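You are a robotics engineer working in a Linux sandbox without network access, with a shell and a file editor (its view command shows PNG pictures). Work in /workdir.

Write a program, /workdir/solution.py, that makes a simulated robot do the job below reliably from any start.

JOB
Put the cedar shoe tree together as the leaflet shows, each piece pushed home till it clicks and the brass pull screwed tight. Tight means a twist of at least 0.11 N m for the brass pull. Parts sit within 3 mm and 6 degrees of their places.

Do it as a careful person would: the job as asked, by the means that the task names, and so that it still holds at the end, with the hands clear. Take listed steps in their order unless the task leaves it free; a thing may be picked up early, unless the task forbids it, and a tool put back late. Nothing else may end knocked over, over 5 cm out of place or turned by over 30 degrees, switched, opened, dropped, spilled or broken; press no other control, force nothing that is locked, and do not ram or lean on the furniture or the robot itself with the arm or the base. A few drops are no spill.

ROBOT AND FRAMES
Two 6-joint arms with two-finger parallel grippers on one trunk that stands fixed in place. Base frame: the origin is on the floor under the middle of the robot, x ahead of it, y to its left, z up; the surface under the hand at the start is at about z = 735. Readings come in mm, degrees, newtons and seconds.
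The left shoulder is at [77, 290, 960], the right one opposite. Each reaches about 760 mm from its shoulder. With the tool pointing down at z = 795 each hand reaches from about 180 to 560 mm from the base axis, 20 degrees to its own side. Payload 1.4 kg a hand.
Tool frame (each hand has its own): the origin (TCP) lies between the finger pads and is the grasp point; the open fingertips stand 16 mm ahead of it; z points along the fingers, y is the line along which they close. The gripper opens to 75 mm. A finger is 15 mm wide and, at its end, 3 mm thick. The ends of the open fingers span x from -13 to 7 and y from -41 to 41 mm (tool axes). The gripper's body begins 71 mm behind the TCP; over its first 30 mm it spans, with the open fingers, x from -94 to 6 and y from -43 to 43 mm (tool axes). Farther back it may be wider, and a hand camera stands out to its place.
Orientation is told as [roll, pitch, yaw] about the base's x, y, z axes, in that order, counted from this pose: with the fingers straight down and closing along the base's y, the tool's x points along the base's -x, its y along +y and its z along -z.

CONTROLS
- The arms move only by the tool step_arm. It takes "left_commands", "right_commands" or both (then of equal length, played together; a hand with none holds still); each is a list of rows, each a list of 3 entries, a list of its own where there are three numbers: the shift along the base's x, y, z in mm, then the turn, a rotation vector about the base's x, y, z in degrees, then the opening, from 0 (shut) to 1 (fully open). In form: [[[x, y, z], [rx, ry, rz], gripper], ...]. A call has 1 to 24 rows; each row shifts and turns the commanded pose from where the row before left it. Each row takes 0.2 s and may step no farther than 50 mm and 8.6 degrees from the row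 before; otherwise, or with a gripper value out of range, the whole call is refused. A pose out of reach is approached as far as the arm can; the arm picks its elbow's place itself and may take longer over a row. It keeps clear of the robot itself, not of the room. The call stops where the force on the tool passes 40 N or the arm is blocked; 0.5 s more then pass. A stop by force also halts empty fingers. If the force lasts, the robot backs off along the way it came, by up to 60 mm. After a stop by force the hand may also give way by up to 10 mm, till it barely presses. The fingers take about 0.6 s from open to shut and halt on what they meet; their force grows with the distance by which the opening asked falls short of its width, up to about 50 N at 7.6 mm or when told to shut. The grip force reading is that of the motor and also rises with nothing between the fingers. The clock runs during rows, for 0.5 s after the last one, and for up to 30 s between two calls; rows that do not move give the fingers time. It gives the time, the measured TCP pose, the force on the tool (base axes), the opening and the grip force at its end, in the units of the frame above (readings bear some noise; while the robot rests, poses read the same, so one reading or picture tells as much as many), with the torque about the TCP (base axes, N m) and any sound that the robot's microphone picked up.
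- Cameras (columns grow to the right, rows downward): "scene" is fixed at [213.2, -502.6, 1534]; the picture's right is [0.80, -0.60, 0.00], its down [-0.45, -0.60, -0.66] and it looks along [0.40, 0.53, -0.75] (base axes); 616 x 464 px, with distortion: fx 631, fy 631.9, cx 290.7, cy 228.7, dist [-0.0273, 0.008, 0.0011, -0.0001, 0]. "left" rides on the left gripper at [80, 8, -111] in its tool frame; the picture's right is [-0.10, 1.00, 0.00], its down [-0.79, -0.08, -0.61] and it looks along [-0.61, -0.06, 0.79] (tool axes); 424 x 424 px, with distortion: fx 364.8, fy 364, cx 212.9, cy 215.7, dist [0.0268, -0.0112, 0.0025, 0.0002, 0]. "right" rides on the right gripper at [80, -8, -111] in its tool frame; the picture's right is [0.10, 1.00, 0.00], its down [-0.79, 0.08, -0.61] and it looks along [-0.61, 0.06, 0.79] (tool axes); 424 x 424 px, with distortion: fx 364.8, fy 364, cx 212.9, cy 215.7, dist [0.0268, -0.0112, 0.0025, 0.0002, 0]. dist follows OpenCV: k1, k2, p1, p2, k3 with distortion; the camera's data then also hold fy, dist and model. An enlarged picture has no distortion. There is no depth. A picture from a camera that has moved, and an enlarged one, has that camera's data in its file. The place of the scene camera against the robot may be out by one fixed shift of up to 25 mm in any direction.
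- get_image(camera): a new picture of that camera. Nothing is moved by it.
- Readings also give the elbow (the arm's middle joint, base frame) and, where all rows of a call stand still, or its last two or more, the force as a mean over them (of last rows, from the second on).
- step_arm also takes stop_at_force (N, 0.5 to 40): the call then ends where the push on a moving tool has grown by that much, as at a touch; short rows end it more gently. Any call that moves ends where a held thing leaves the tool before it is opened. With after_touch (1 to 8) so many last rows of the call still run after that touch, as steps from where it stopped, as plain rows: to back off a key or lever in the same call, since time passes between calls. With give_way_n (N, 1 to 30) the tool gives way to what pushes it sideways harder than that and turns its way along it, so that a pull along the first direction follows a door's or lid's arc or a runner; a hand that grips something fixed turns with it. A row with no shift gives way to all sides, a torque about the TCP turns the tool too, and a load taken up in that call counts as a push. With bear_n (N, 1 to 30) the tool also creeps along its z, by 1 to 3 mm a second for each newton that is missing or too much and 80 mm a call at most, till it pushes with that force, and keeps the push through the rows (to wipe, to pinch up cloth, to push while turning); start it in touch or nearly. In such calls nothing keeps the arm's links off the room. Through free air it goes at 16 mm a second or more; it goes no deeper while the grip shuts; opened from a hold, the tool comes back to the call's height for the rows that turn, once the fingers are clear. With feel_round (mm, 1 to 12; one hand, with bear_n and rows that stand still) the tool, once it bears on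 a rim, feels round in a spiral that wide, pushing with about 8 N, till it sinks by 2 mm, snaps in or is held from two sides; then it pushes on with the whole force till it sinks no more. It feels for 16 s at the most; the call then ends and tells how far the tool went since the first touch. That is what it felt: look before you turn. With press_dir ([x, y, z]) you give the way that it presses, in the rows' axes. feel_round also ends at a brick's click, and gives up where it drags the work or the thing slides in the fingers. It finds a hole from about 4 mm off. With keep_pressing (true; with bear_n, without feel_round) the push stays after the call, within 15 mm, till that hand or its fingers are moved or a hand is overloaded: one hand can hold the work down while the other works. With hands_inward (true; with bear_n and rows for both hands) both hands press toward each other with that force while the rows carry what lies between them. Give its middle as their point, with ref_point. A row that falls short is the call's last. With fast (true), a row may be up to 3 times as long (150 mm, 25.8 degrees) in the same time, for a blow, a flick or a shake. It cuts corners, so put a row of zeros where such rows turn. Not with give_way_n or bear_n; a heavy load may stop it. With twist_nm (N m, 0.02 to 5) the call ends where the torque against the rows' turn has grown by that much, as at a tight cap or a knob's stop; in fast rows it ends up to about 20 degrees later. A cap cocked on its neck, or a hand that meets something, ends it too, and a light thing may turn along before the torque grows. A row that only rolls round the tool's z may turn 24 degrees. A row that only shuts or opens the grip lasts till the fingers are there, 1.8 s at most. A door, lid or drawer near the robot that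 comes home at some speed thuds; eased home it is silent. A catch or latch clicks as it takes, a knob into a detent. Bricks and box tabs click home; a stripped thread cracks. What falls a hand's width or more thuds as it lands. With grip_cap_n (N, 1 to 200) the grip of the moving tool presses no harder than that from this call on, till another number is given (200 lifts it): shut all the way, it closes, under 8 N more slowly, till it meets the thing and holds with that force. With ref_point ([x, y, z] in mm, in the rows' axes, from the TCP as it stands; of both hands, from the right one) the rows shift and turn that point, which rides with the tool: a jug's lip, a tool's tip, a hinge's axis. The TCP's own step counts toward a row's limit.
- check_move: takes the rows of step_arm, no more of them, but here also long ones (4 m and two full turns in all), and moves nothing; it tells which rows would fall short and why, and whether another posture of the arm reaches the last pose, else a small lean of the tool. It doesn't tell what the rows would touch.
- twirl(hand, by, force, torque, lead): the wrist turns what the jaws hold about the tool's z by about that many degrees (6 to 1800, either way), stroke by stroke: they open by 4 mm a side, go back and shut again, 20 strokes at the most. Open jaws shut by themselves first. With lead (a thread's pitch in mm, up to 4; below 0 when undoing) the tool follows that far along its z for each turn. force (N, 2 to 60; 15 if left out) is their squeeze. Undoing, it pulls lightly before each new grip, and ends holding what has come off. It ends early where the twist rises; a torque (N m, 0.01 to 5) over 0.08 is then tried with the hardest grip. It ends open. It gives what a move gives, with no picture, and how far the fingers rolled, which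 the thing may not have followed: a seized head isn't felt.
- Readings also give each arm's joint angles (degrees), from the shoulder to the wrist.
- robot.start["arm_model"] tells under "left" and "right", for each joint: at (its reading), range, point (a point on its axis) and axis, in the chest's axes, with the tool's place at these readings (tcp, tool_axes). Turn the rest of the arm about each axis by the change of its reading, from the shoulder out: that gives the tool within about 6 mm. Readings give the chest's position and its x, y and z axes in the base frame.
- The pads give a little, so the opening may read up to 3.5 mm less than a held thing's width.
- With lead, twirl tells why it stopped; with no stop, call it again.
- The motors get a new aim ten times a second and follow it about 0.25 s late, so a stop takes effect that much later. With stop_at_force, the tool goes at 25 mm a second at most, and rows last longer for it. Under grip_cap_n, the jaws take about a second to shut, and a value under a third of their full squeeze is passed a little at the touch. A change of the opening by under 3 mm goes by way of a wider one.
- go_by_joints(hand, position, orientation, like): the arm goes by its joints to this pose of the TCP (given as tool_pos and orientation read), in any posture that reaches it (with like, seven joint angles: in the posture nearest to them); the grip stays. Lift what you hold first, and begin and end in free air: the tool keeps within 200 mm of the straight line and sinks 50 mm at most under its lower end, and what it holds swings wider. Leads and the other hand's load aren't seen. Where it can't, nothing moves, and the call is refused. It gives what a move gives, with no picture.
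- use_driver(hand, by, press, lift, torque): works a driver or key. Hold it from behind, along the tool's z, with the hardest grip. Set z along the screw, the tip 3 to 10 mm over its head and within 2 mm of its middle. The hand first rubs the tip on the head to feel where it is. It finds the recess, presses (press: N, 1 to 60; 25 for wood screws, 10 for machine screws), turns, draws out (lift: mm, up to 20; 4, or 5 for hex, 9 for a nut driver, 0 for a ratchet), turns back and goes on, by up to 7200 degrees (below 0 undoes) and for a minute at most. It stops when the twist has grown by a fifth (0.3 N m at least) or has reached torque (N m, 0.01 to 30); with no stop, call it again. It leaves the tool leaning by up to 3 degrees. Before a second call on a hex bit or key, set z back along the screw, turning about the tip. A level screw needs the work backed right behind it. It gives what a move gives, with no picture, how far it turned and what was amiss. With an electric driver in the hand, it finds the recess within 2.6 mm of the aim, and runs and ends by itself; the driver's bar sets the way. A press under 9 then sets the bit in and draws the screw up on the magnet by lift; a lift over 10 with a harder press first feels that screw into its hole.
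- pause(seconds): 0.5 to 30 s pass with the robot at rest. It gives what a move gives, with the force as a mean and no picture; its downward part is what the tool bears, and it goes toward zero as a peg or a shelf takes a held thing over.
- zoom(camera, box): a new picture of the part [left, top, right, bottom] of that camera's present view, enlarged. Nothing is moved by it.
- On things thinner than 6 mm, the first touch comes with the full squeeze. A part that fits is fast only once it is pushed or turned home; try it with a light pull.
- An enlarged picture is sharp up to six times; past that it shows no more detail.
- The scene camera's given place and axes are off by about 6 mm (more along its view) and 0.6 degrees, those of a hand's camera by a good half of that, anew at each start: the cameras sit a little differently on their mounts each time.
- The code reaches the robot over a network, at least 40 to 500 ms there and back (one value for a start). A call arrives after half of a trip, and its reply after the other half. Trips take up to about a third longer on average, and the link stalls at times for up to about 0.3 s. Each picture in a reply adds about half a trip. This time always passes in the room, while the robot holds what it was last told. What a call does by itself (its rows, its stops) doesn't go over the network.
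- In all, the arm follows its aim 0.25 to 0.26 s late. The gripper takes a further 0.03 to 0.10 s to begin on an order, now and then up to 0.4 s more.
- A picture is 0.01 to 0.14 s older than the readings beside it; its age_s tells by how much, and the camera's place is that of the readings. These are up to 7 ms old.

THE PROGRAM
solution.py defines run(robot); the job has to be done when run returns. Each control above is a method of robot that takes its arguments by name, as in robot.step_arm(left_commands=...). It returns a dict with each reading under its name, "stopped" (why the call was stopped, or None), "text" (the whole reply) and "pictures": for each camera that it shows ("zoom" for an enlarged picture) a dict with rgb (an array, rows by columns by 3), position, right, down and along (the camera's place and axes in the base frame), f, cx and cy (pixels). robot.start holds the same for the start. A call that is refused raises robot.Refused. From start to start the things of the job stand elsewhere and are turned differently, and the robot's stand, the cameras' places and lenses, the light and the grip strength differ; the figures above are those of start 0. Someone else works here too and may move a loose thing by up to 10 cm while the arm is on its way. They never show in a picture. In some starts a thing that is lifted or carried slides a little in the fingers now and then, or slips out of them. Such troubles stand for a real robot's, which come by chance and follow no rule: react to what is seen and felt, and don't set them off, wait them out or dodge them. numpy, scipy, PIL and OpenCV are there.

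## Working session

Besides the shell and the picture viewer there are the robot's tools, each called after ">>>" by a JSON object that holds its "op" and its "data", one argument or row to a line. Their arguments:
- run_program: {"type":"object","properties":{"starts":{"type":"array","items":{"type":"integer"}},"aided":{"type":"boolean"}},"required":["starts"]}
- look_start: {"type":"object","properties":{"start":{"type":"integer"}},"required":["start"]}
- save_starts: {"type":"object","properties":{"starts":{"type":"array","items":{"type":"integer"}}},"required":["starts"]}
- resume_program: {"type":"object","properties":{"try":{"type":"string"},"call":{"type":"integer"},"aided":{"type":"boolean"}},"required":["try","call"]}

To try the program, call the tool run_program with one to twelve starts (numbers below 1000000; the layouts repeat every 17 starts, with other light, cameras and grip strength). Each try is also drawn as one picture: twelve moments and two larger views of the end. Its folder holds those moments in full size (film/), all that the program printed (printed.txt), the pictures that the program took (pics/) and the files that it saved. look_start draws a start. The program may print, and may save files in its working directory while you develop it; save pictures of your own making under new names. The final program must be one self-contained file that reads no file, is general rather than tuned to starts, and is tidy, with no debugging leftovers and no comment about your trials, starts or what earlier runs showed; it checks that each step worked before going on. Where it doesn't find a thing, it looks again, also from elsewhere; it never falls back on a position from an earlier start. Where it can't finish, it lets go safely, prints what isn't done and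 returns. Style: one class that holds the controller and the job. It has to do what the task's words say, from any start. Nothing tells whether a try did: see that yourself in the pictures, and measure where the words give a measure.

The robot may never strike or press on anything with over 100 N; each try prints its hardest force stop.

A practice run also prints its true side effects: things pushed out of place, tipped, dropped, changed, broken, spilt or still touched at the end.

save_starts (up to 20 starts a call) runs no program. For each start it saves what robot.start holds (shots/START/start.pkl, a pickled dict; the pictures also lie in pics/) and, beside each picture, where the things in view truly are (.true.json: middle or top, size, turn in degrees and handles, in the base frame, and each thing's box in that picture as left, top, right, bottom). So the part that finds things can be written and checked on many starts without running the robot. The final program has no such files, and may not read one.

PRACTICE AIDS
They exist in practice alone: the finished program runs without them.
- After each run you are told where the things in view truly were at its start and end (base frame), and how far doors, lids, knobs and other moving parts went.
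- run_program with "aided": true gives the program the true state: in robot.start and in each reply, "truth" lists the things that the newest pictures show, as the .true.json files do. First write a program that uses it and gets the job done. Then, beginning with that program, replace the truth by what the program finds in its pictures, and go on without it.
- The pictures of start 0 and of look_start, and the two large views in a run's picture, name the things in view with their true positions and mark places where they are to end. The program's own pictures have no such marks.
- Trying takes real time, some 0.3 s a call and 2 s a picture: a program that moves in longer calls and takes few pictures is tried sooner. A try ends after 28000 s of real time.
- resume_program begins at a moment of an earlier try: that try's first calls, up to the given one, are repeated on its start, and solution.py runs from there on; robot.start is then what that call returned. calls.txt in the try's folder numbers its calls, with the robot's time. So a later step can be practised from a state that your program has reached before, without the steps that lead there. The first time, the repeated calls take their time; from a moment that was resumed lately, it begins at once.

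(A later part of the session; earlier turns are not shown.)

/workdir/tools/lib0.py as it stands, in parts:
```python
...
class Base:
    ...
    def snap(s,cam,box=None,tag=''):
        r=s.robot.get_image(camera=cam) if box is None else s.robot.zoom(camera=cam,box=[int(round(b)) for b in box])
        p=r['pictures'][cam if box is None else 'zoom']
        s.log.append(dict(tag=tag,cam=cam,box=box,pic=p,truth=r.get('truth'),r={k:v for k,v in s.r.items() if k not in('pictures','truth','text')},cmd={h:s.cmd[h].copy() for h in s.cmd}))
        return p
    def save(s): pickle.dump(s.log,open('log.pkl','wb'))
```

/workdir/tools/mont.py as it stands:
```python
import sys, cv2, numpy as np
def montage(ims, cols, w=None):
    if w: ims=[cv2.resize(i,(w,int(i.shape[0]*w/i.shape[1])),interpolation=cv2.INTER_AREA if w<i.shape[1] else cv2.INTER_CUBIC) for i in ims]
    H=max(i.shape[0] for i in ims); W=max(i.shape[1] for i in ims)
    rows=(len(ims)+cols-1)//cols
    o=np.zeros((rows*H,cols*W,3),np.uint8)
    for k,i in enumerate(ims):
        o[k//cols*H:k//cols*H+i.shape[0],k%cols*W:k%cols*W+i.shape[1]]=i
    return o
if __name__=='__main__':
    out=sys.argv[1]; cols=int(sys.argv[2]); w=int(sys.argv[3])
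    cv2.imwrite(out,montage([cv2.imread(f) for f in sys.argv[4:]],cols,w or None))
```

```bash
cd /workdir; cat runs/004_start6/printed.txt; python3 tools/mont.py scratch/a.png 7 280 runs/004_start6/pics/*zoom.png
```

```text
cedar toe block -110 10 skip 122.7 [507. -28. 868.]
cedar toe block -80 25 skip 88.4 [491.  -0. 859.]
cedar toe block -80 -25 [507. -91. 862.] (array([ 0.9, -4. ,  4.3]), array([-0.3, -0.2,  0.2])) [11.7 52.2 62.8 64.2 65.3 91.6] [0.2, 0.2, 1.1]
cedar toe block -40 15 [475. -28. 866.] (array([-0.4, -0.3,  3.8]), array([ 0.3,  0.2, -0.3])) [ 33.1  55.6  46.8  73.2 104.   72.9] [-0.5, -1.4, 0.1]
cedar toe block 0 25 [450. -48. 859.] (array([ 3.5, -1.3,  5.9]), array([ 0.1, -0.8, -0.4])) [ 34.8  34.8  86.2  37.5 104.4  32.3] [-0.2, 0.6, 0.6]
cedar toe block 0 -5 skip 50.7 [505. -48. 870.]
cedar toe block 0 -35 skip 159.4 [559. -48. 853.]
cedar toe block 40 15 [474. -69. 866.] (array([0.1, 0.1, 4.3]), array([-0.1, -0.5, -0.3])) [ 29.3  44.2  67.7  53.   87.7 -10.2] [0.4, 0.1, -0.2]
cedar toe block 80 25 [490. -97. 859.] (array([0.5, 0.6, 4.6]), array([ 0. , -0.5,  0.1])) [ 22.2  41.   75.3  49.3  69.1 -55.3] [-0.3, 0.1, 0.1]
cedar toe block 80 -25 skip 103.2 [506.  -6. 862.]
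cedar toe block 110 10 [506. -70. 868.] (array([ 1. , -2. , -1.1]), array([ 0.2,  0.3, -0.3])) [ 28.5  61.2  36.8  80.6  79.8 -81.1] [2.8, 1.0, 0.3]
cedar side wing -110 10 skip 463.1 [ 492. -163.  866.]
cedar side wing -80 25 skip 540.1 [ 476. -135.  857.]
cedar side wing -80 -25 skip 703.7 [ 492. -226.  860.]
cedar side wing -40 15 [ 460. -163.  864.] (array([1.4, 1.3, 3.8]), array([ 0.4, -0.4,  0.4])) [ 18.9  34.2  84.6  52.7 102.5  57.7] [0.1, -0.6, 0.0]
cedar side wing 0 25 [ 435. -183.  857.] (array([ 2.5, -0.9,  2.9]), array([ 0.1, -0.3, -0.1])) [ 18.4  19.6 110.6  25.5  97.7  16.8] [1.1, -0.9, -0.1]
cedar side wing 0 -5 skip 17.3 [ 490. -183.  868.]
cedar side wing 0 -35 skip 155.7 [ 544. -183.  851.]
cedar side wing 40 15 [ 459. -204.  864.] (array([-0.1, -0.5,  4.3]), array([-0.1, -0.3, -0.2])) [ 13.5  29.8  91.7  44.7  83.5 -25.6] [-0.9, 1.1, 0.7]
cedar side wing 80 25 [ 475. -232.  857.] (array([1.1, 1.4, 3.7]), array([-0.1,  0. ,  0. ])) [  5.5  33.   88.8  51.1  66.1 -73. ] [0.5, -0.1, 1.3]
cedar side wing 80 -25 skip 123.1 [ 491. -141.  860.]
cedar side wing 110 10 [ 491. -205.  866.] (array([ 2.7, -1.8,  3.9]), array([ 0.2, -0. , -0. ])) [ 13.9  41.3  72.3  67.4  79.8 -96.2] [-1.3, 0.9, 0.2]
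cedar heel block -110 10 [525. 232. 866.] (array([1. , 1.8, 5.2]), array([ 0.1, -0. ,  0.2])) [   9.8   48.7   59.2   73.8   80.2 -100.1] [0.9, 0.1, 0.2]
cedar heel block -80 25 [509. 259. 856.] (array([0.6, 0.8, 1.2]), array([ 0.2, -0.2, -0.2])) [  1.4  40.6  76.9  57.1  65.7 -77.8] [1.5, -1.0, 0.2]
cedar heel block -80 -25 skip 52.4 [524. 170. 859.]
cedar heel block -40 15 [493. 231. 863.] (array([1.1, 0.6, 4.6]), array([-0.4, -0.5, -0.3])) [  8.8  36.1  81.8  48.8  81.9 -30.6] [-0.9, -0.2, 0.8]
cedar heel block 0 25 [468. 211. 856.] (array([ 0.9, -0.7,  4.3]), array([-0.2, -0.3, -0.2])) [ 13.3  24.  104.2  27.1  95.4  11.9] [0.0, -0.3, 1.2]
cedar heel block 0 -5 skip 84.5 [523. 211. 868.]
cedar heel block 0 -35 skip 169.4 [576. 211. 851.]
cedar heel block 40 15 [493. 191. 863.] (array([1. , 0.1, 4.3]), array([-0.1, -0.2, -0.1])) [ 14.1  39.4  76.2  55.3 102.   53.2] [0.5, -0.4, 0.3]
cedar heel block 80 25 [508. 163. 856.] (array([ 1.6, -0.7,  5.5]), array([-0.1, -0.2,  0. ])) [ 20.7  52.4  55.   77.3 114.4 101.8] [0.1, -0.3, -0.1]
cedar heel block 80 -25 [524. 253. 859.] (array([ 1.4, -1.8,  2.1]), array([ 0.2, -0.1,  0. ])) [-6.9 59.3 50.8 77.5 66.4 71.5] [1.2, -0.5, 0.4]
cedar heel block 110 10 skip 29.4 [525. 190. 866.]
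217.5267050266266
```

View /workdir/scratch/a.png

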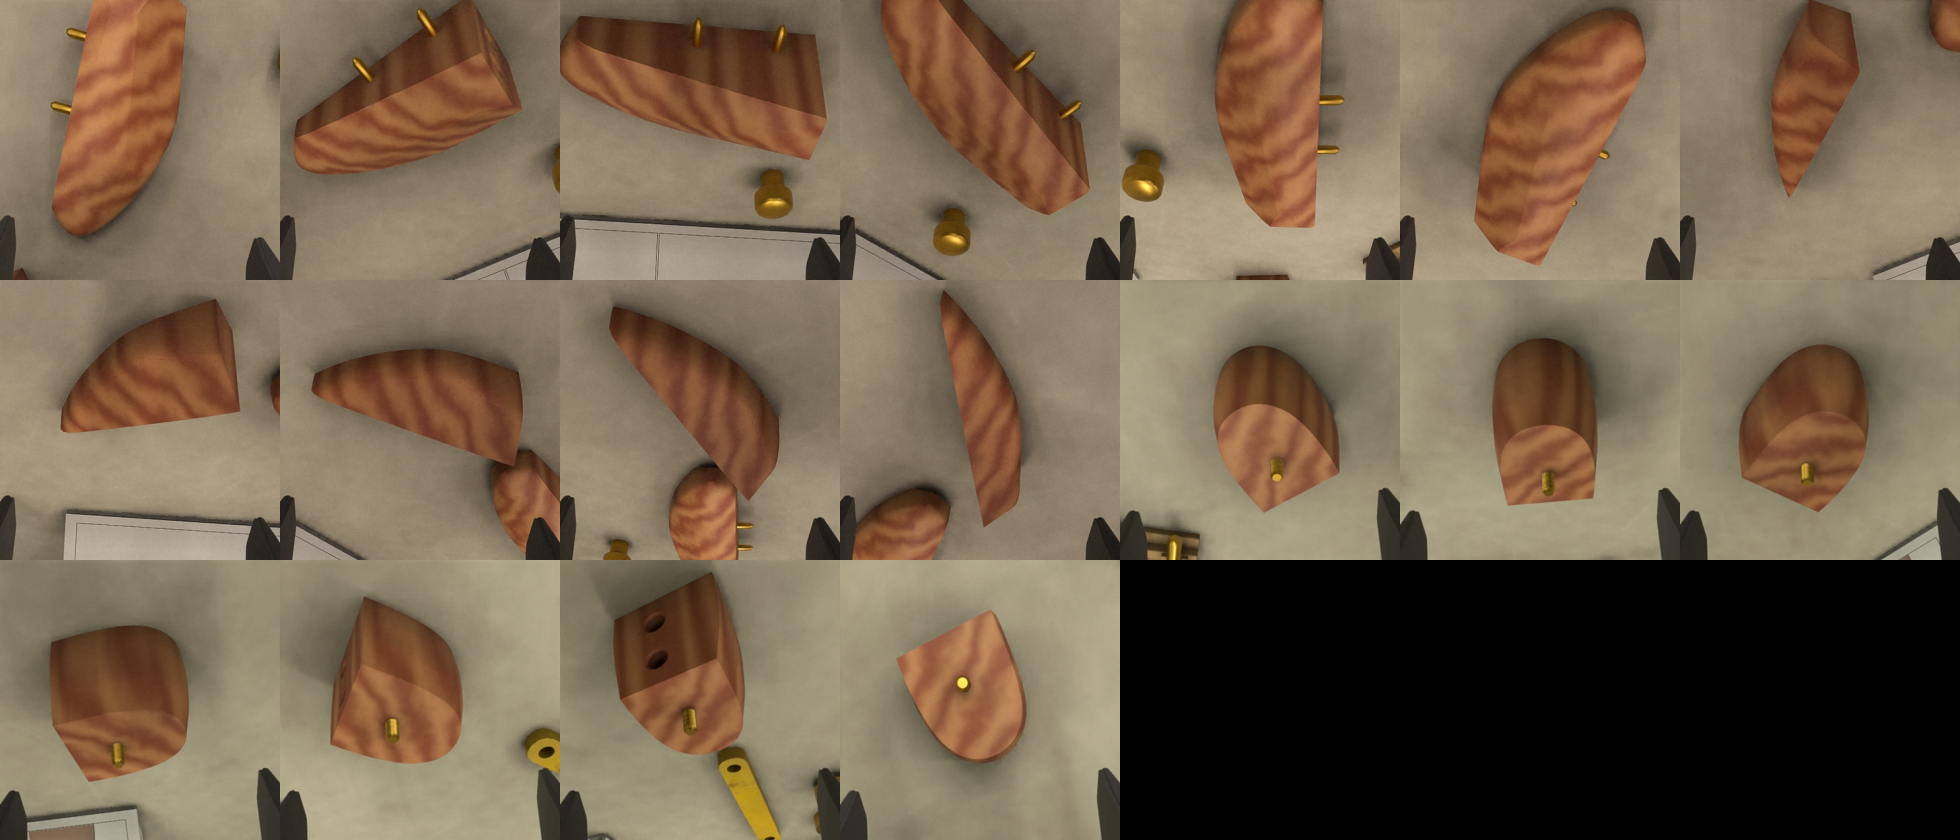

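```bash
cd /workdir; cat > tools/e2.py <<'E'
def run(robot):
    b=Base(robot)
    sc=robot.start['pictures']['scene']
    for t in robot.start['truth']:
        if t['name'].startswith(('cedar',)) or (t['name'] in('brass pull','tube rest') and sc['position'][2]<1100):
            d=np.array(t['centre'])-sc['position']; z=d@sc['along']
            c=np.array([sc['cx']+sc['f']*(d@sc['right'])/z, sc['cy']+sc['f']*(d@sc['down'])/z])
            w=52; h=39
            if z<800: w,h=60,45
            c=np.clip(c,[w,h],[616-w,464-h])
            t0=time.time()
            b.snap('scene',[c[0]-w,c[1]-h,c[0]+w,c[1]+h],tag=t['name'])
            print(t['name'],round(time.time()-t0,1))
    b.log[0]['truth0']=robot.start['truth']
    b.save()
E
cat tools/lib0.py tools/e2.py > solution.py
```

```text
(no output)
```

>>> {"op": "run_program", "data": {
  "starts": [1,2,7,9,13,14,6,8],
  "aided": true
}}

```text
start 1: the program ran to its end; ended at 1 s after 3 calls; force stops 0; side effects: none; picture: runs/005_start1/film.png
truly, at the start (base frame, mm): cedar toe block middle [549.0, -149.0, 761.0], turned -168.0 degrees; cedar side wing middle [458.0, -49.0, 759.0], turned -23.0 degrees; brass tube middle [347.0, -9.0, 753.0], turned 175.0 degrees; brass tube middle [387.0, -12.0, 753.0], turned 175.0 degrees; cedar heel block middle [467.0, 130.0, 760.0], turned -11.0 degrees; brass pull middle [566.0, -312.0, 749.0], turned -77.0 degrees; pivot pin middle [430.0, 228.0, 759.0], turned 180.0 degrees; tube rest middle [367.0, -11.0, 744.0], turned -95.0 degrees; last pin middle [430.0, 280.0, 773.0], turned 180.0 degrees; pin block middle [430.0, 280.0, 749.0], turned -90.0 degrees; pivot pin middle [430.0, 332.0, 759.0], turned 180.0 degrees; height ring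 middle [505.0, 335.0, 741.0], turned 180.0 degrees; tie bar middle [567.0, 275.0, 740.0], turned -88.0 degrees
truly, at the end (base frame, mm): cedar toe block middle [549.0, -149.0, 761.0], turned -168.0 degrees; cedar side wing middle [458.0, -49.0, 759.0], turned -23.0 degrees; brass tube middle [347.0, -9.0, 753.0], turned 175.0 degrees; brass tube middle [387.0, -12.0, 753.0], turned 175.0 degrees; cedar heel block middle [467.0, 130.0, 760.0], turned -11.0 degrees; brass pull middle [566.0, -312.0, 749.0], turned -77.0 degrees; pivot pin middle [430.0, 228.0, 759.0], turned 180.0 degrees; tube rest middle [367.0, -11.0, 744.0], turned -95.0 degrees; last pin middle [430.0, 280.0, 773.0], turned 180.0 degrees; pin block middle [430.0, 280.0, 749.0], turned -90.0 degrees; pivot pin middle [430.0, 332.0, 759.0], turned 180.0 degrees; height ring middle [505.0, 335.0, 741.0], turned 180.0 degrees; tie bar middle [567.0, 275.0, 740.0], turned -88.0 degrees
cedar toe block 2.0
cedar side wing 1.5
cedar heel block 1.5

start 2: the program ran to its end; ended at 1 s after 5 calls; force stops 0; side effects: none; picture: runs/005_start2/film.png
truly, at the start (base frame, mm): cedar toe block middle [549.0, -249.0, 761.0], turned -168.0 degrees; cedar side wing middle [442.0, -255.0, 759.0], turned -78.0 degrees; brass tube middle [459.0, -73.0, 753.0], turned -170.0 degrees; brass tube middle [498.0, -65.0, 753.0], turned -170.0 degrees; cedar heel block middle [518.0, 44.0, 760.0], turned 18.0 degrees; brass pull middle [443.0, -459.0, 749.0], turned -68.0 degrees; pivot pin middle [430.0, 128.0, 759.0], turned 180.0 degrees; last pin middle [430.0, 180.0, 773.0], turned 180.0 degrees; pin block middle [430.0, 180.0, 749.0], turned -90.0 degrees; pivot pin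 middle [430.0, 232.0, 759.0], turned 180.0 degrees; tube rest middle [479.0, -69.0, 744.0], turned -80.0 degrees; knurled nut middle [505.0, 175.0, 744.0], turned 180.0 degrees; tie bar middle [567.0, 175.0, 740.0], turned -88.0 degrees; shoe tree leaflet middle [690.0, -186.0, 868.0], turned -91.0 degrees
truly, at the end (base frame, mm): cedar toe block middle [549.0, -249.0, 761.0], turned -168.0 degrees; cedar side wing middle [442.0, -255.0, 759.0], turned -78.0 degrees; brass tube middle [459.0, -73.0, 753.0], turned -170.0 degrees; brass tube middle [498.0, -65.0, 753.0], turned -170.0 degrees; cedar heel block middle [518.0, 44.0, 760.0], turned 18.0 degrees; brass pull middle [443.0, -459.0, 749.0], turned -68.0 degrees; pivot pin middle [430.0, 128.0, 759.0], turned 180.0 degrees; last pin middle [430.0, 180.0, 773.0], turned 180.0 degrees; pin block middle [430.0, 180.0, 749.0], turned -90.0 degrees; pivot pin middle [430.0, 232.0, 759.0], turned 180.0 degrees; tube rest middle [479.0, -69.0, 744.0], turned -80.0 degrees; knurled nut middle [505.0, 175.0, 744.0], turned 180.0 degrees; tie bar middle [567.0, 175.0, 740.0], turned -88.0 degrees; shoe tree leaflet middle [690.0, -186.0, 868.0], turned -91.0 degrees
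cedar toe block 1.5
cedar side wing 1.6
cedar heel block 1.7
brass pull 1.4
tube rest 1.4

start 7: the program ran to its end; ended at 1 s after 5 calls; force stops 0; side effects: none; picture: runs/005_start7/film.png
truly, at the start (base frame, mm): cedar toe block middle [599.0, -149.0, 761.0], turned -168.0 degrees; cedar side wing middle [504.0, -201.0, 759.0], turned -12.0 degrees; brass tube middle [398.0, -2.0, 753.0], turned 174.0 degrees; brass tube middle [437.0, -6.0, 753.0], turned 174.0 degrees; cedar heel block middle [488.0, 148.0, 760.0], turned -15.0 degrees; brass pull middle [532.0, -291.0, 749.0], turned -12.0 degrees; pivot pin middle [480.0, 228.0, 759.0], turned 180.0 degrees; tube rest middle [418.0, -4.0, 744.0], turned -96.0 degrees; last pin middle [480.0, 280.0, 773.0], turned 180.0 degrees; pin block middle [480.0, 280.0, 749.0], turned -90.0 degrees; pivot pin middle [480.0, 332.0, 759.0], turned 180.0 degrees; knurled nut middle [555.0, 275.0, 744.0], turned 180.0 degrees; height ring middle [555.0, 335.0, 741.0], turned 180.0 degrees; tie bar middle [617.0, 275.0, 740.0], turned -88.0 degrees
truly, at the end (base frame, mm): cedar toe block middle [599.0, -149.0, 761.0], turned -168.0 degrees; cedar side wing middle [504.0, -201.0, 759.0], turned -12.0 degrees; brass tube middle [398.0, -2.0, 753.0], turned 174.0 degrees; brass tube middle [437.0, -6.0, 753.0], turned 174.0 degrees; cedar heel block middle [488.0, 148.0, 760.0], turned -15.0 degrees; brass pull middle [532.0, -291.0, 749.0], turned -12.0 degrees; pivot pin middle [480.0, 228.0, 759.0], turned 180.0 degrees; tube rest middle [418.0, -4.0, 744.0], turned -96.0 degrees; last pin middle [480.0, 280.0, 773.0], turned 180.0 degrees; pin block middle [480.0, 280.0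, 749.0], turned -90.0 degrees; pivot pin middle [480.0, 332.0, 759.0], turned 180.0 degrees; knurled nut middle [555.0, 275.0, 744.0], turned 180.0 degrees; height ring middle [555.0, 335.0, 741.0], turned 180.0 degrees; tie bar middle [617.0, 275.0, 740.0], turned -88.0 degrees
cedar toe block 1.6
cedar side wing 1.7
cedar heel block 1.6
brass pull 1.1
tube rest 1.5

start 9: the program ran to its end; ended at 2 s after 5 calls; force stops 0; side effects: none; picture: runs/005_start9/film.png
truly, at the start (base frame, mm): cedar toe block middle [499.0, -99.0, 761.0], turned -168.0 degrees; cedar side wing middle [434.0, -178.0, 759.0], turned -53.0 degrees; brass tube middle [399.0, 62.0, 753.0], turned 171.0 degrees; brass tube middle [438.0, 56.0, 753.0], turned 171.0 degrees; cedar heel block middle [443.0, 183.0, 760.0], turned 26.0 degrees; brass pull middle [333.0, -120.0, 749.0], turned 51.0 degrees; pivot pin middle [380.0, 278.0, 759.0], turned 180.0 degrees; tube rest middle [419.0, 59.0, 744.0], turned -99.0 degrees; last pin middle [380.0, 330.0, 773.0], turned 180.0 degrees; pin block middle [380.0, 330.0, 749.0], turned -90.0 degrees; knurled nut middle [455.0, 325.0, 744.0], turned 180.0 degrees; tie bar middle [517.0, 325.0, 740.0], turned -88.0 degrees; height ring middle [455.0, 385.0, 741.0], turned 180.0 degrees
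truly, at the end (base frame, mm): cedar toe block middle [499.0, -99.0, 761.0], turned -168.0 degrees; cedar side wing middle [434.0, -178.0, 759.0], turned -53.0 degrees; brass tube middle [399.0, 62.0, 753.0], turned 171.0 degrees; brass tube middle [438.0, 56.0, 753.0], turned 171.0 degrees; cedar heel block middle [443.0, 183.0, 760.0], turned 26.0 degrees; brass pull middle [333.0, -120.0, 749.0], turned 51.0 degrees; pivot pin middle [380.0, 278.0, 759.0], turned 180.0 degrees; tube rest middle [419.0, 59.0, 744.0], turned -99.0 degrees; last pin middle [380.0, 330.0, 773.0], turned 180.0 degrees; pin block middle [380.0, 330.0, 749.0], turned -90.0 degrees; knurled nut middle [455.0, 325.0, 744.0], turned 180.0 degrees; tie bar middle [517.0, 325.0, 740.0], turned -88.0 degrees; height ring middle [455.0, 385.0, 741.0], turned 180.0 degrees
cedar toe block 2.0
cedar side wing 1.8
cedar heel block 1.7
brass pull 1.9
tube rest 2.0

start 13: the program ran to its end; ended at 2 s after 5 calls; force stops 0; side effects: none; picture: runs/005_start13/film.png
truly, at the start (base frame, mm): cedar toe block middle [549.0, -199.0, 761.0], turned -168.0 degrees; cedar side wing middle [462.0, -225.0, 759.0], turned -17.0 degrees; brass tube middle [504.0, -35.0, 753.0], turned -166.0 degrees; brass tube middle [543.0, -26.0, 753.0], turned -166.0 degrees; cedar heel block middle [480.0, 98.0, 760.0], turned 8.0 degrees; brass pull middle [445.0, -105.0, 749.0], turned 64.0 degrees; pivot pin middle [430.0, 178.0, 759.0], turned 180.0 degrees; last pin middle [430.0, 230.0, 773.0], turned 180.0 degrees; tube rest middle [524.0, -31.0, 744.0], turned -76.0 degrees; pin block middle [430.0, 230.0, 749.0], turned -90.0 degrees; pivot pin middle [430.0, 282.0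, 759.0], turned 180.0 degrees; knurled nut middle [505.0, 225.0, 744.0], turned 180.0 degrees; height ring middle [505.0, 285.0, 741.0], turned 180.0 degrees; shoe tree leaflet middle [735.0, -117.0, 868.0], turned -93.0 degrees; tie bar middle [567.0, 225.0, 740.0], turned -88.0 degrees
truly, at the end (base frame, mm): cedar toe block middle [549.0, -199.0, 761.0], turned -168.0 degrees; cedar side wing middle [462.0, -225.0, 759.0], turned -17.0 degrees; brass tube middle [504.0, -35.0, 753.0], turned -166.0 degrees; brass tube middle [543.0, -26.0, 753.0], turned -166.0 degrees; cedar heel block middle [480.0, 98.0, 760.0], turned 8.0 degrees; brass pull middle [445.0, -105.0, 749.0], turned 64.0 degrees; pivot pin middle [430.0, 178.0, 759.0], turned 180.0 degrees; last pin middle [430.0, 230.0, 773.0], turned 180.0 degrees; tube rest middle [524.0, -31.0, 744.0], turned -76.0 degrees; pin block middle [430.0, 230.0, 749.0], turned -90.0 degrees; pivot pin middle [430.0, 282.0, 759.0], turned 180.0 degrees; knurled nut middle [505.0, 225.0, 744.0], turned 180.0 degrees; height ring middle [505.0, 285.0, 741.0], turned 180.0 degrees; shoe tree leaflet middle [735.0, -117.0, 868.0], turned -93.0 degrees; tie bar middle [567.0, 225.0, 740.0], turned -88.0 degrees
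cedar toe block 1.8
cedar side wing 2.2
cedar heel block 1.9
brass pull 2.0
tube rest 3.0

start 14: the program ran to its end; ended at 2 s after 3 calls; force stops 0; side effects: none; picture: runs/005_start14/film.png
truly, at the start (base frame, mm): cedar toe block middle [549.0, -99.0, 761.0], turned -168.0 degrees; cedar side wing middle [440.0, -141.0, 759.0], turned -48.0 degrees; brass tube middle [399.0, 17.0, 753.0], turned -158.0 degrees; brass tube middle [436.0, 32.0, 753.0], turned -158.0 degrees; cedar heel block middle [531.0, 190.0, 760.0], turned 25.0 degrees; brass pull middle [514.0, 4.0, 749.0], turned -18.0 degrees; pivot pin middle [430.0, 278.0, 759.0], turned 180.0 degrees; tube rest middle [418.0, 24.0, 744.0], turned -68.0 degrees; last pin middle [430.0, 330.0, 773.0], turned 180.0 degrees; pin block middle [430.0, 330.0, 749.0], turned -90.0 degrees; pivot pin middle [430.0, 382.0, 759.0], turned 180.0 degrees; knurled nut middle [505.0, 325.0, 744.0], turned 180.0 degrees; height ring middle [505.0, 385.0, 741.0], turned 180.0 degrees; tie bar middle [567.0, 325.0, 740.0], turned -88.0 degrees
truly, at the end (base frame, mm): cedar toe block middle [549.0, -99.0, 761.0], turned -168.0 degrees; cedar side wing middle [440.0, -141.0, 759.0], turned -48.0 degrees; brass tube middle [399.0, 17.0, 753.0], turned -158.0 degrees; brass tube middle [436.0, 32.0, 753.0], turned -158.0 degrees; cedar heel block middle [531.0, 190.0, 760.0], turned 25.0 degrees; brass pull middle [514.0, 4.0, 749.0], turned -18.0 degrees; pivot pin middle [430.0, 278.0, 759.0], turned 180.0 degrees; tube rest middle [418.0, 24.0, 744.0], turned -68.0 degrees; last pin middle [430.0, 330.0, 773.0], turned 180.0 degrees; pin block middle [430.0, 330.0, 749.0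], turned -90.0 degrees; pivot pin middle [430.0, 382.0, 759.0], turned 180.0 degrees; knurled nut middle [505.0, 325.0, 744.0], turned 180.0 degrees; height ring middle [505.0, 385.0, 741.0], turned 180.0 degrees; tie bar middle [567.0, 325.0, 740.0], turned -88.0 degrees
cedar toe block 2.0
cedar side wing 2.4
cedar heel block 2.7

start 6: the program ran to its end; ended at 1 s after 3 calls; force stops 0; side effects: none; picture: runs/005_start6/film.png
truly, at the start (base frame, mm): cedar toe block middle [499.0, -49.0, 761.0], turned -168.0 degrees; cedar side wing middle [484.0, -184.0, 759.0], turned -12.0 degrees; brass tube middle [361.0, 142.0, 753.0], turned 142.0 degrees; brass tube middle [392.0, 117.0, 753.0], turned 142.0 degrees; cedar heel block middle [517.0, 211.0, 760.0], turned 32.0 degrees; brass pull middle [580.0, 14.0, 749.0], turned 82.0 degrees; pivot pin middle [380.0, 328.0, 759.0], turned 180.0 degrees; tube rest middle [377.0, 129.0, 744.0], turned -128.0 degrees; last pin middle [380.0, 380.0, 773.0], turned 180.0 degrees; pin block middle [380.0, 380.0, 749.0], turned -90.0 degrees; knurled nut middle [455.0, 375.0, 744.0], turned 180.0 degrees; tie bar middle [517.0, 375.0, 740.0], turned -88.0 degrees; height ring middle [455.0, 435.0, 741.0], turned 180.0 degrees
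truly, at the end (base frame, mm): cedar toe block middle [499.0, -49.0, 761.0], turned -168.0 degrees; cedar side wing middle [484.0, -184.0, 759.0], turned -12.0 degrees; brass tube middle [361.0, 142.0, 753.0], turned 142.0 degrees; brass tube middle [392.0, 117.0, 753.0], turned 142.0 degrees; cedar heel block middle [517.0, 211.0, 760.0], turned 32.0 degrees; brass pull middle [580.0, 14.0, 749.0], turned 82.0 degrees; pivot pin middle [380.0, 328.0, 759.0], turned 180.0 degrees; tube rest middle [377.0, 129.0, 744.0], turned -128.0 degrees; last pin middle [380.0, 380.0, 773.0], turned 180.0 degrees; pin block middle [380.0, 380.0, 749.0], turned -90.0 degrees; knurled nut middle [455.0, 375.0, 744.0], turned 180.0 degrees; tie bar middle [517.0, 375.0, 740.0], turned -88.0 degrees; height ring middle [455.0, 435.0, 741.0], turned 180.0 degrees
cedar toe block 1.7
cedar side wing 1.4
cedar heel block 1.6

start 8: the program ran to its end; ended at 1 s after 3 calls; force stops 0; side effects: none; picture: runs/005_start8/film.png
truly, at the start (base frame, mm): cedar toe block middle [599.0, -249.0, 761.0], turned -168.0 degrees; cedar side wing middle [512.0, -284.0, 759.0], turned -27.0 degrees; brass tube middle [478.0, -103.0, 753.0], turned 163.0 degrees; brass tube middle [517.0, -115.0, 753.0], turned 163.0 degrees; cedar heel block middle [538.0, 35.0, 760.0], turned -14.0 degrees; brass pull middle [515.0, -396.0, 749.0], turned 22.0 degrees; pivot pin middle [480.0, 128.0, 759.0], turned 180.0 degrees; pin block middle [480.0, 180.0, 749.0], turned -90.0 degrees; tube rest middle [498.0, -109.0, 744.0], turned -107.0 degrees; pivot pin middle [480.0, 232.0, 759.0], turned 180.0 degrees; tie bar middle [617.0, 175.0, 740.0], turned -88.0 degrees
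truly, at the end (base frame, mm): cedar toe block middle [599.0, -249.0, 761.0], turned -168.0 degrees; cedar side wing middle [512.0, -284.0, 759.0], turned -27.0 degrees; brass tube middle [478.0, -103.0, 753.0], turned 163.0 degrees; brass tube middle [517.0, -115.0, 753.0], turned 163.0 degrees; cedar heel block middle [538.0, 35.0, 760.0], turned -14.0 degrees; brass pull middle [515.0, -396.0, 749.0], turned 22.0 degrees; pivot pin middle [480.0, 128.0, 759.0], turned 180.0 degrees; pin block middle [480.0, 180.0, 749.0], turned -90.0 degrees; tube rest middle [498.0, -109.0, 744.0], turned -107.0 degrees; pivot pin middle [480.0, 232.0, 759.0], turned 180.0 degrees; tie bar middle [617.0, 175.0, 740.0], turned -88.0 degrees
cedar toe block 1.7
cedar side wing 1.8
cedar heel block 2.3
```

```bash
cd /workdir; ls runs; python3 tools/mont.py scratch/a.png 6 330 runs/005*/pics/*zoom.png
```

```text
002_start1
003_start0
003_start2
004_start6
005_start1
005_start13
005_start14
005_start2
005_start6
005_start7
005_start8
005_start9
```

View /workdir/scratch/a.png

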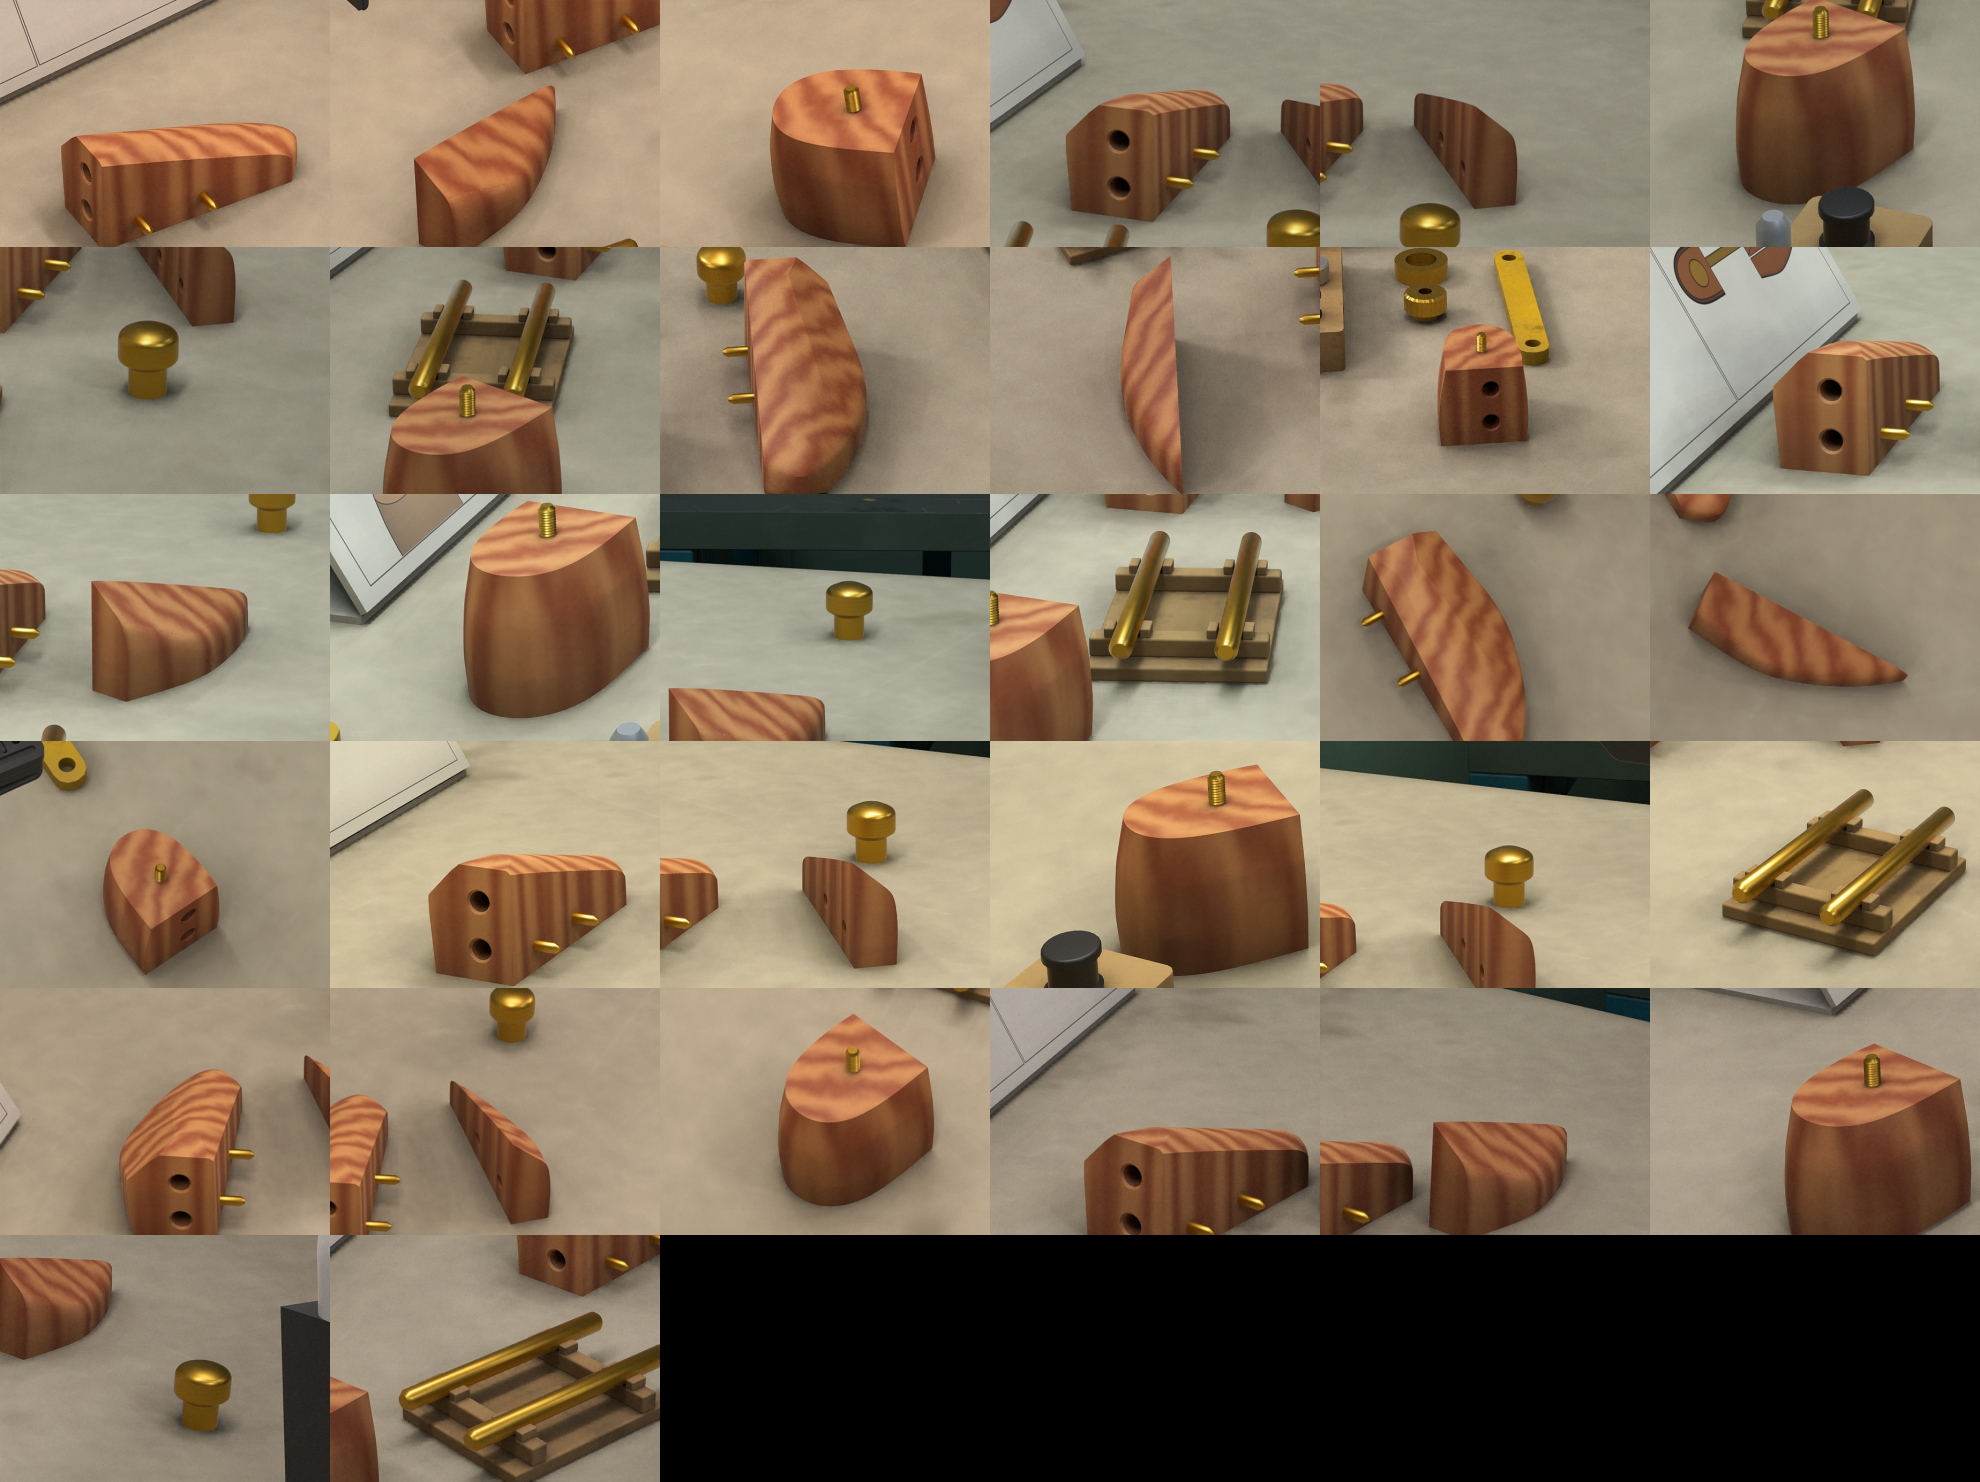

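```bash
cd /workdir; ls runs/005_start13/pics runs/005_start14/pics | tr '\n' ' '; python3 tools/mont.py scratch/a.png 3 0 runs/005_start1/pics/001_zoom.png runs/005_start13/pics/001_zoom.png runs/005_start14/pics/001_zoom.png runs/005_start13/pics/002_zoom.png runs/005_start2/pics/002_zoom.png runs/005_start6/pics/001_zoom.png
```

```text
runs/005_start13/pics: 000_left.json 000_left.png 000_right.json 000_right.png 000_scene.json 000_scene.png 001_zoom.json 001_zoom.png 002_zoom.json 002_zoom.png 003_zoom.json 003_zoom.png 004_zoom.json 004_zoom.png 005_zoom.json 005_zoom.png  runs/005_start14/pics: 000_left.json 000_left.png 000_right.json 000_right.png 000_scene.json 000_scene.png 001_zoom.json 001_zoom.png 002_zoom.json 002_zoom.png 003_zoom.json 003_zoom.png 
```

View /workdir/scratch/a.png

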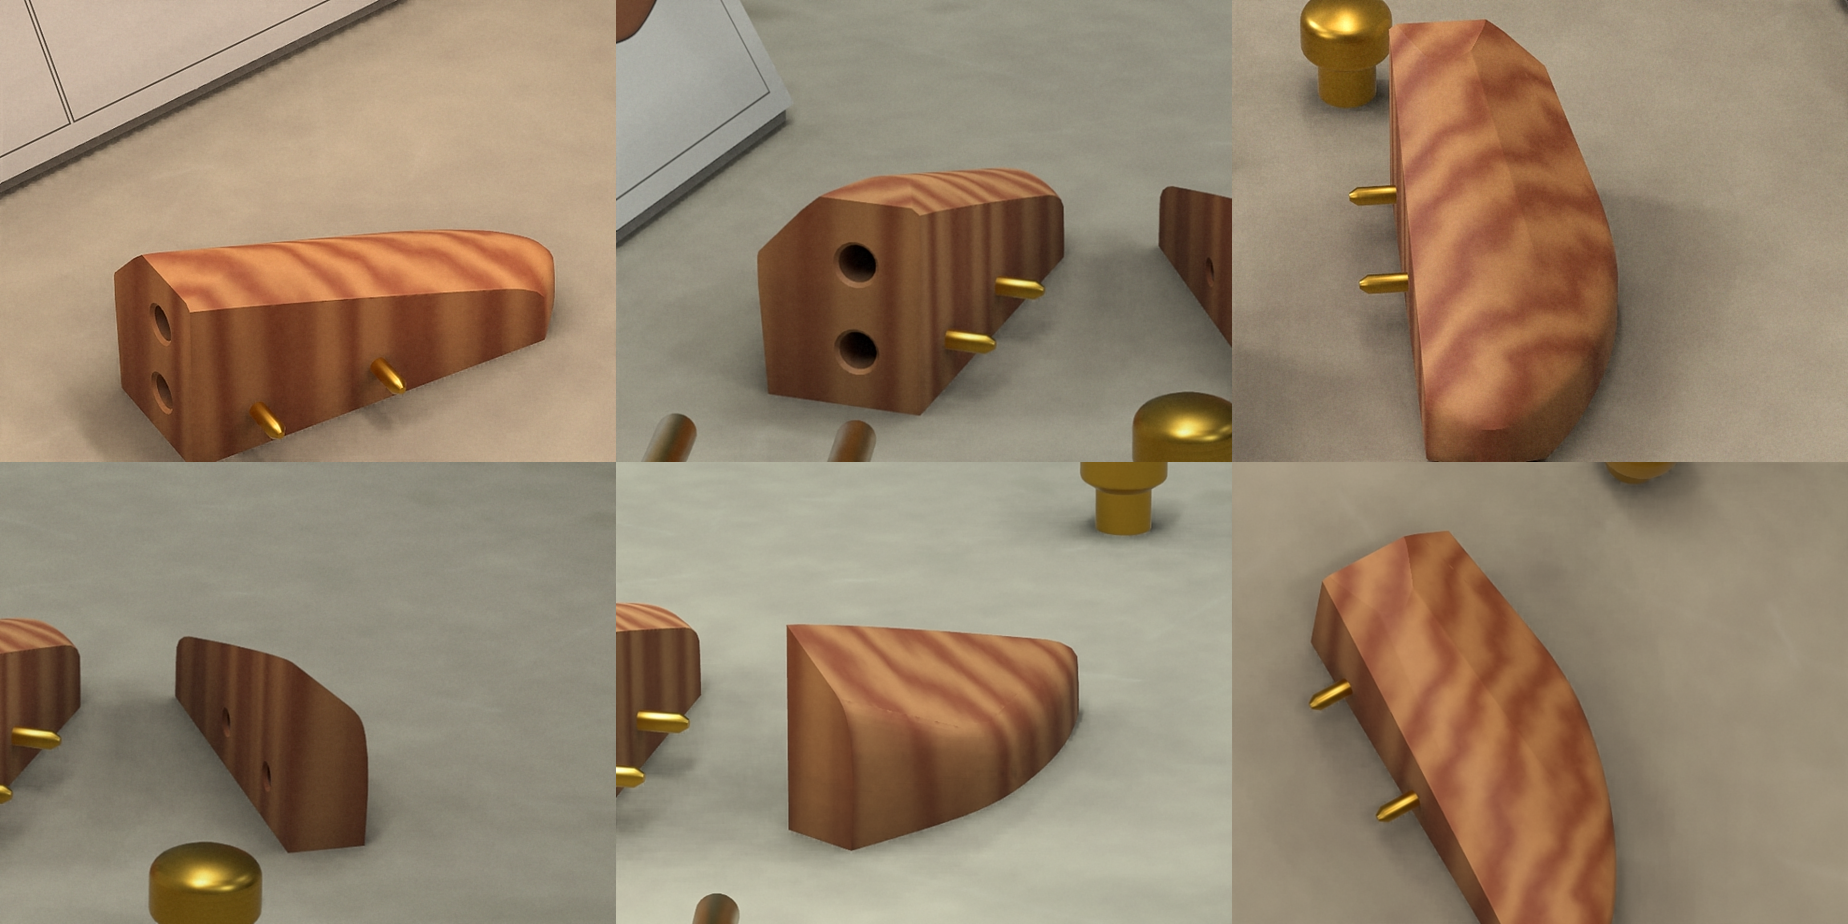

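```bash
cd /workdir; python3 -c "import matplotlib" ; python3 -c "import numba"; python3 -c "import cv2,scipy,numpy;print(cv2.__version__,scipy.__version__,numpy.__version__)"; cat > scratch/col.py <<'E'
import pickle,cv2,numpy as np,sys
sys.path.insert(0,'tools'); from mont import montage
ims=[]
for s,c in ((0,'left'),(2,'right'),(5,'left'),(9,'left'),(13,'right')):
    p=pickle.load(open(f'shots/{s}/start.pkl','rb'))['pictures'][c]
    im=cv2.GaussianBlur(p['rgb'].astype(np.float32),(0,0),0.8)+6
    L=np.log(im); u=L[...,0]-L[...,1]; v=L[...,1]-L[...,2]
    u0,v0=np.median(u[:200]),np.median(v[:200]); print(s,u0,v0,np.median(im[:200].reshape(-1,3),0))
    f=lambda a,k:cv2.applyColorMap(np.clip(a*k+40,0,255).astype(np.uint8),cv2.COLORMAP_JET)
    ims.append(np.vstack([p['rgb'][...,::-1],f(u-u0,400),f(v-v0,200)]))
cv2.imwrite('scratch/a.png',montage(ims,5,360))
E
python3 scratch/col.py
```

```text
4.12.0 1.16.1 2.3.5
0 0.060249805 0.1402421 [174.12038 162.9235  141.37914]
2 0.02848363 0.10299587 [173.79883 168.64429 152.39136]
5 0.083153725 0.19985127 [152.71005  140.25516  114.790146]
9 0.11588216 0.21138644 [154.54631 136.77972 110.41388]
13 0.023501158 0.08604622 [138.43317 135.24063 124.23273]Traceback (most recent call last):
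  File "<string>", line 1, in <module>
    import matplotlib
ModuleNotFoundError: No module named 'matplotlib'
Traceback (most recent call last):
  File "<string>", line 1, in <module>
    import numba
ModuleNotFoundError: No module named 'numba'
```

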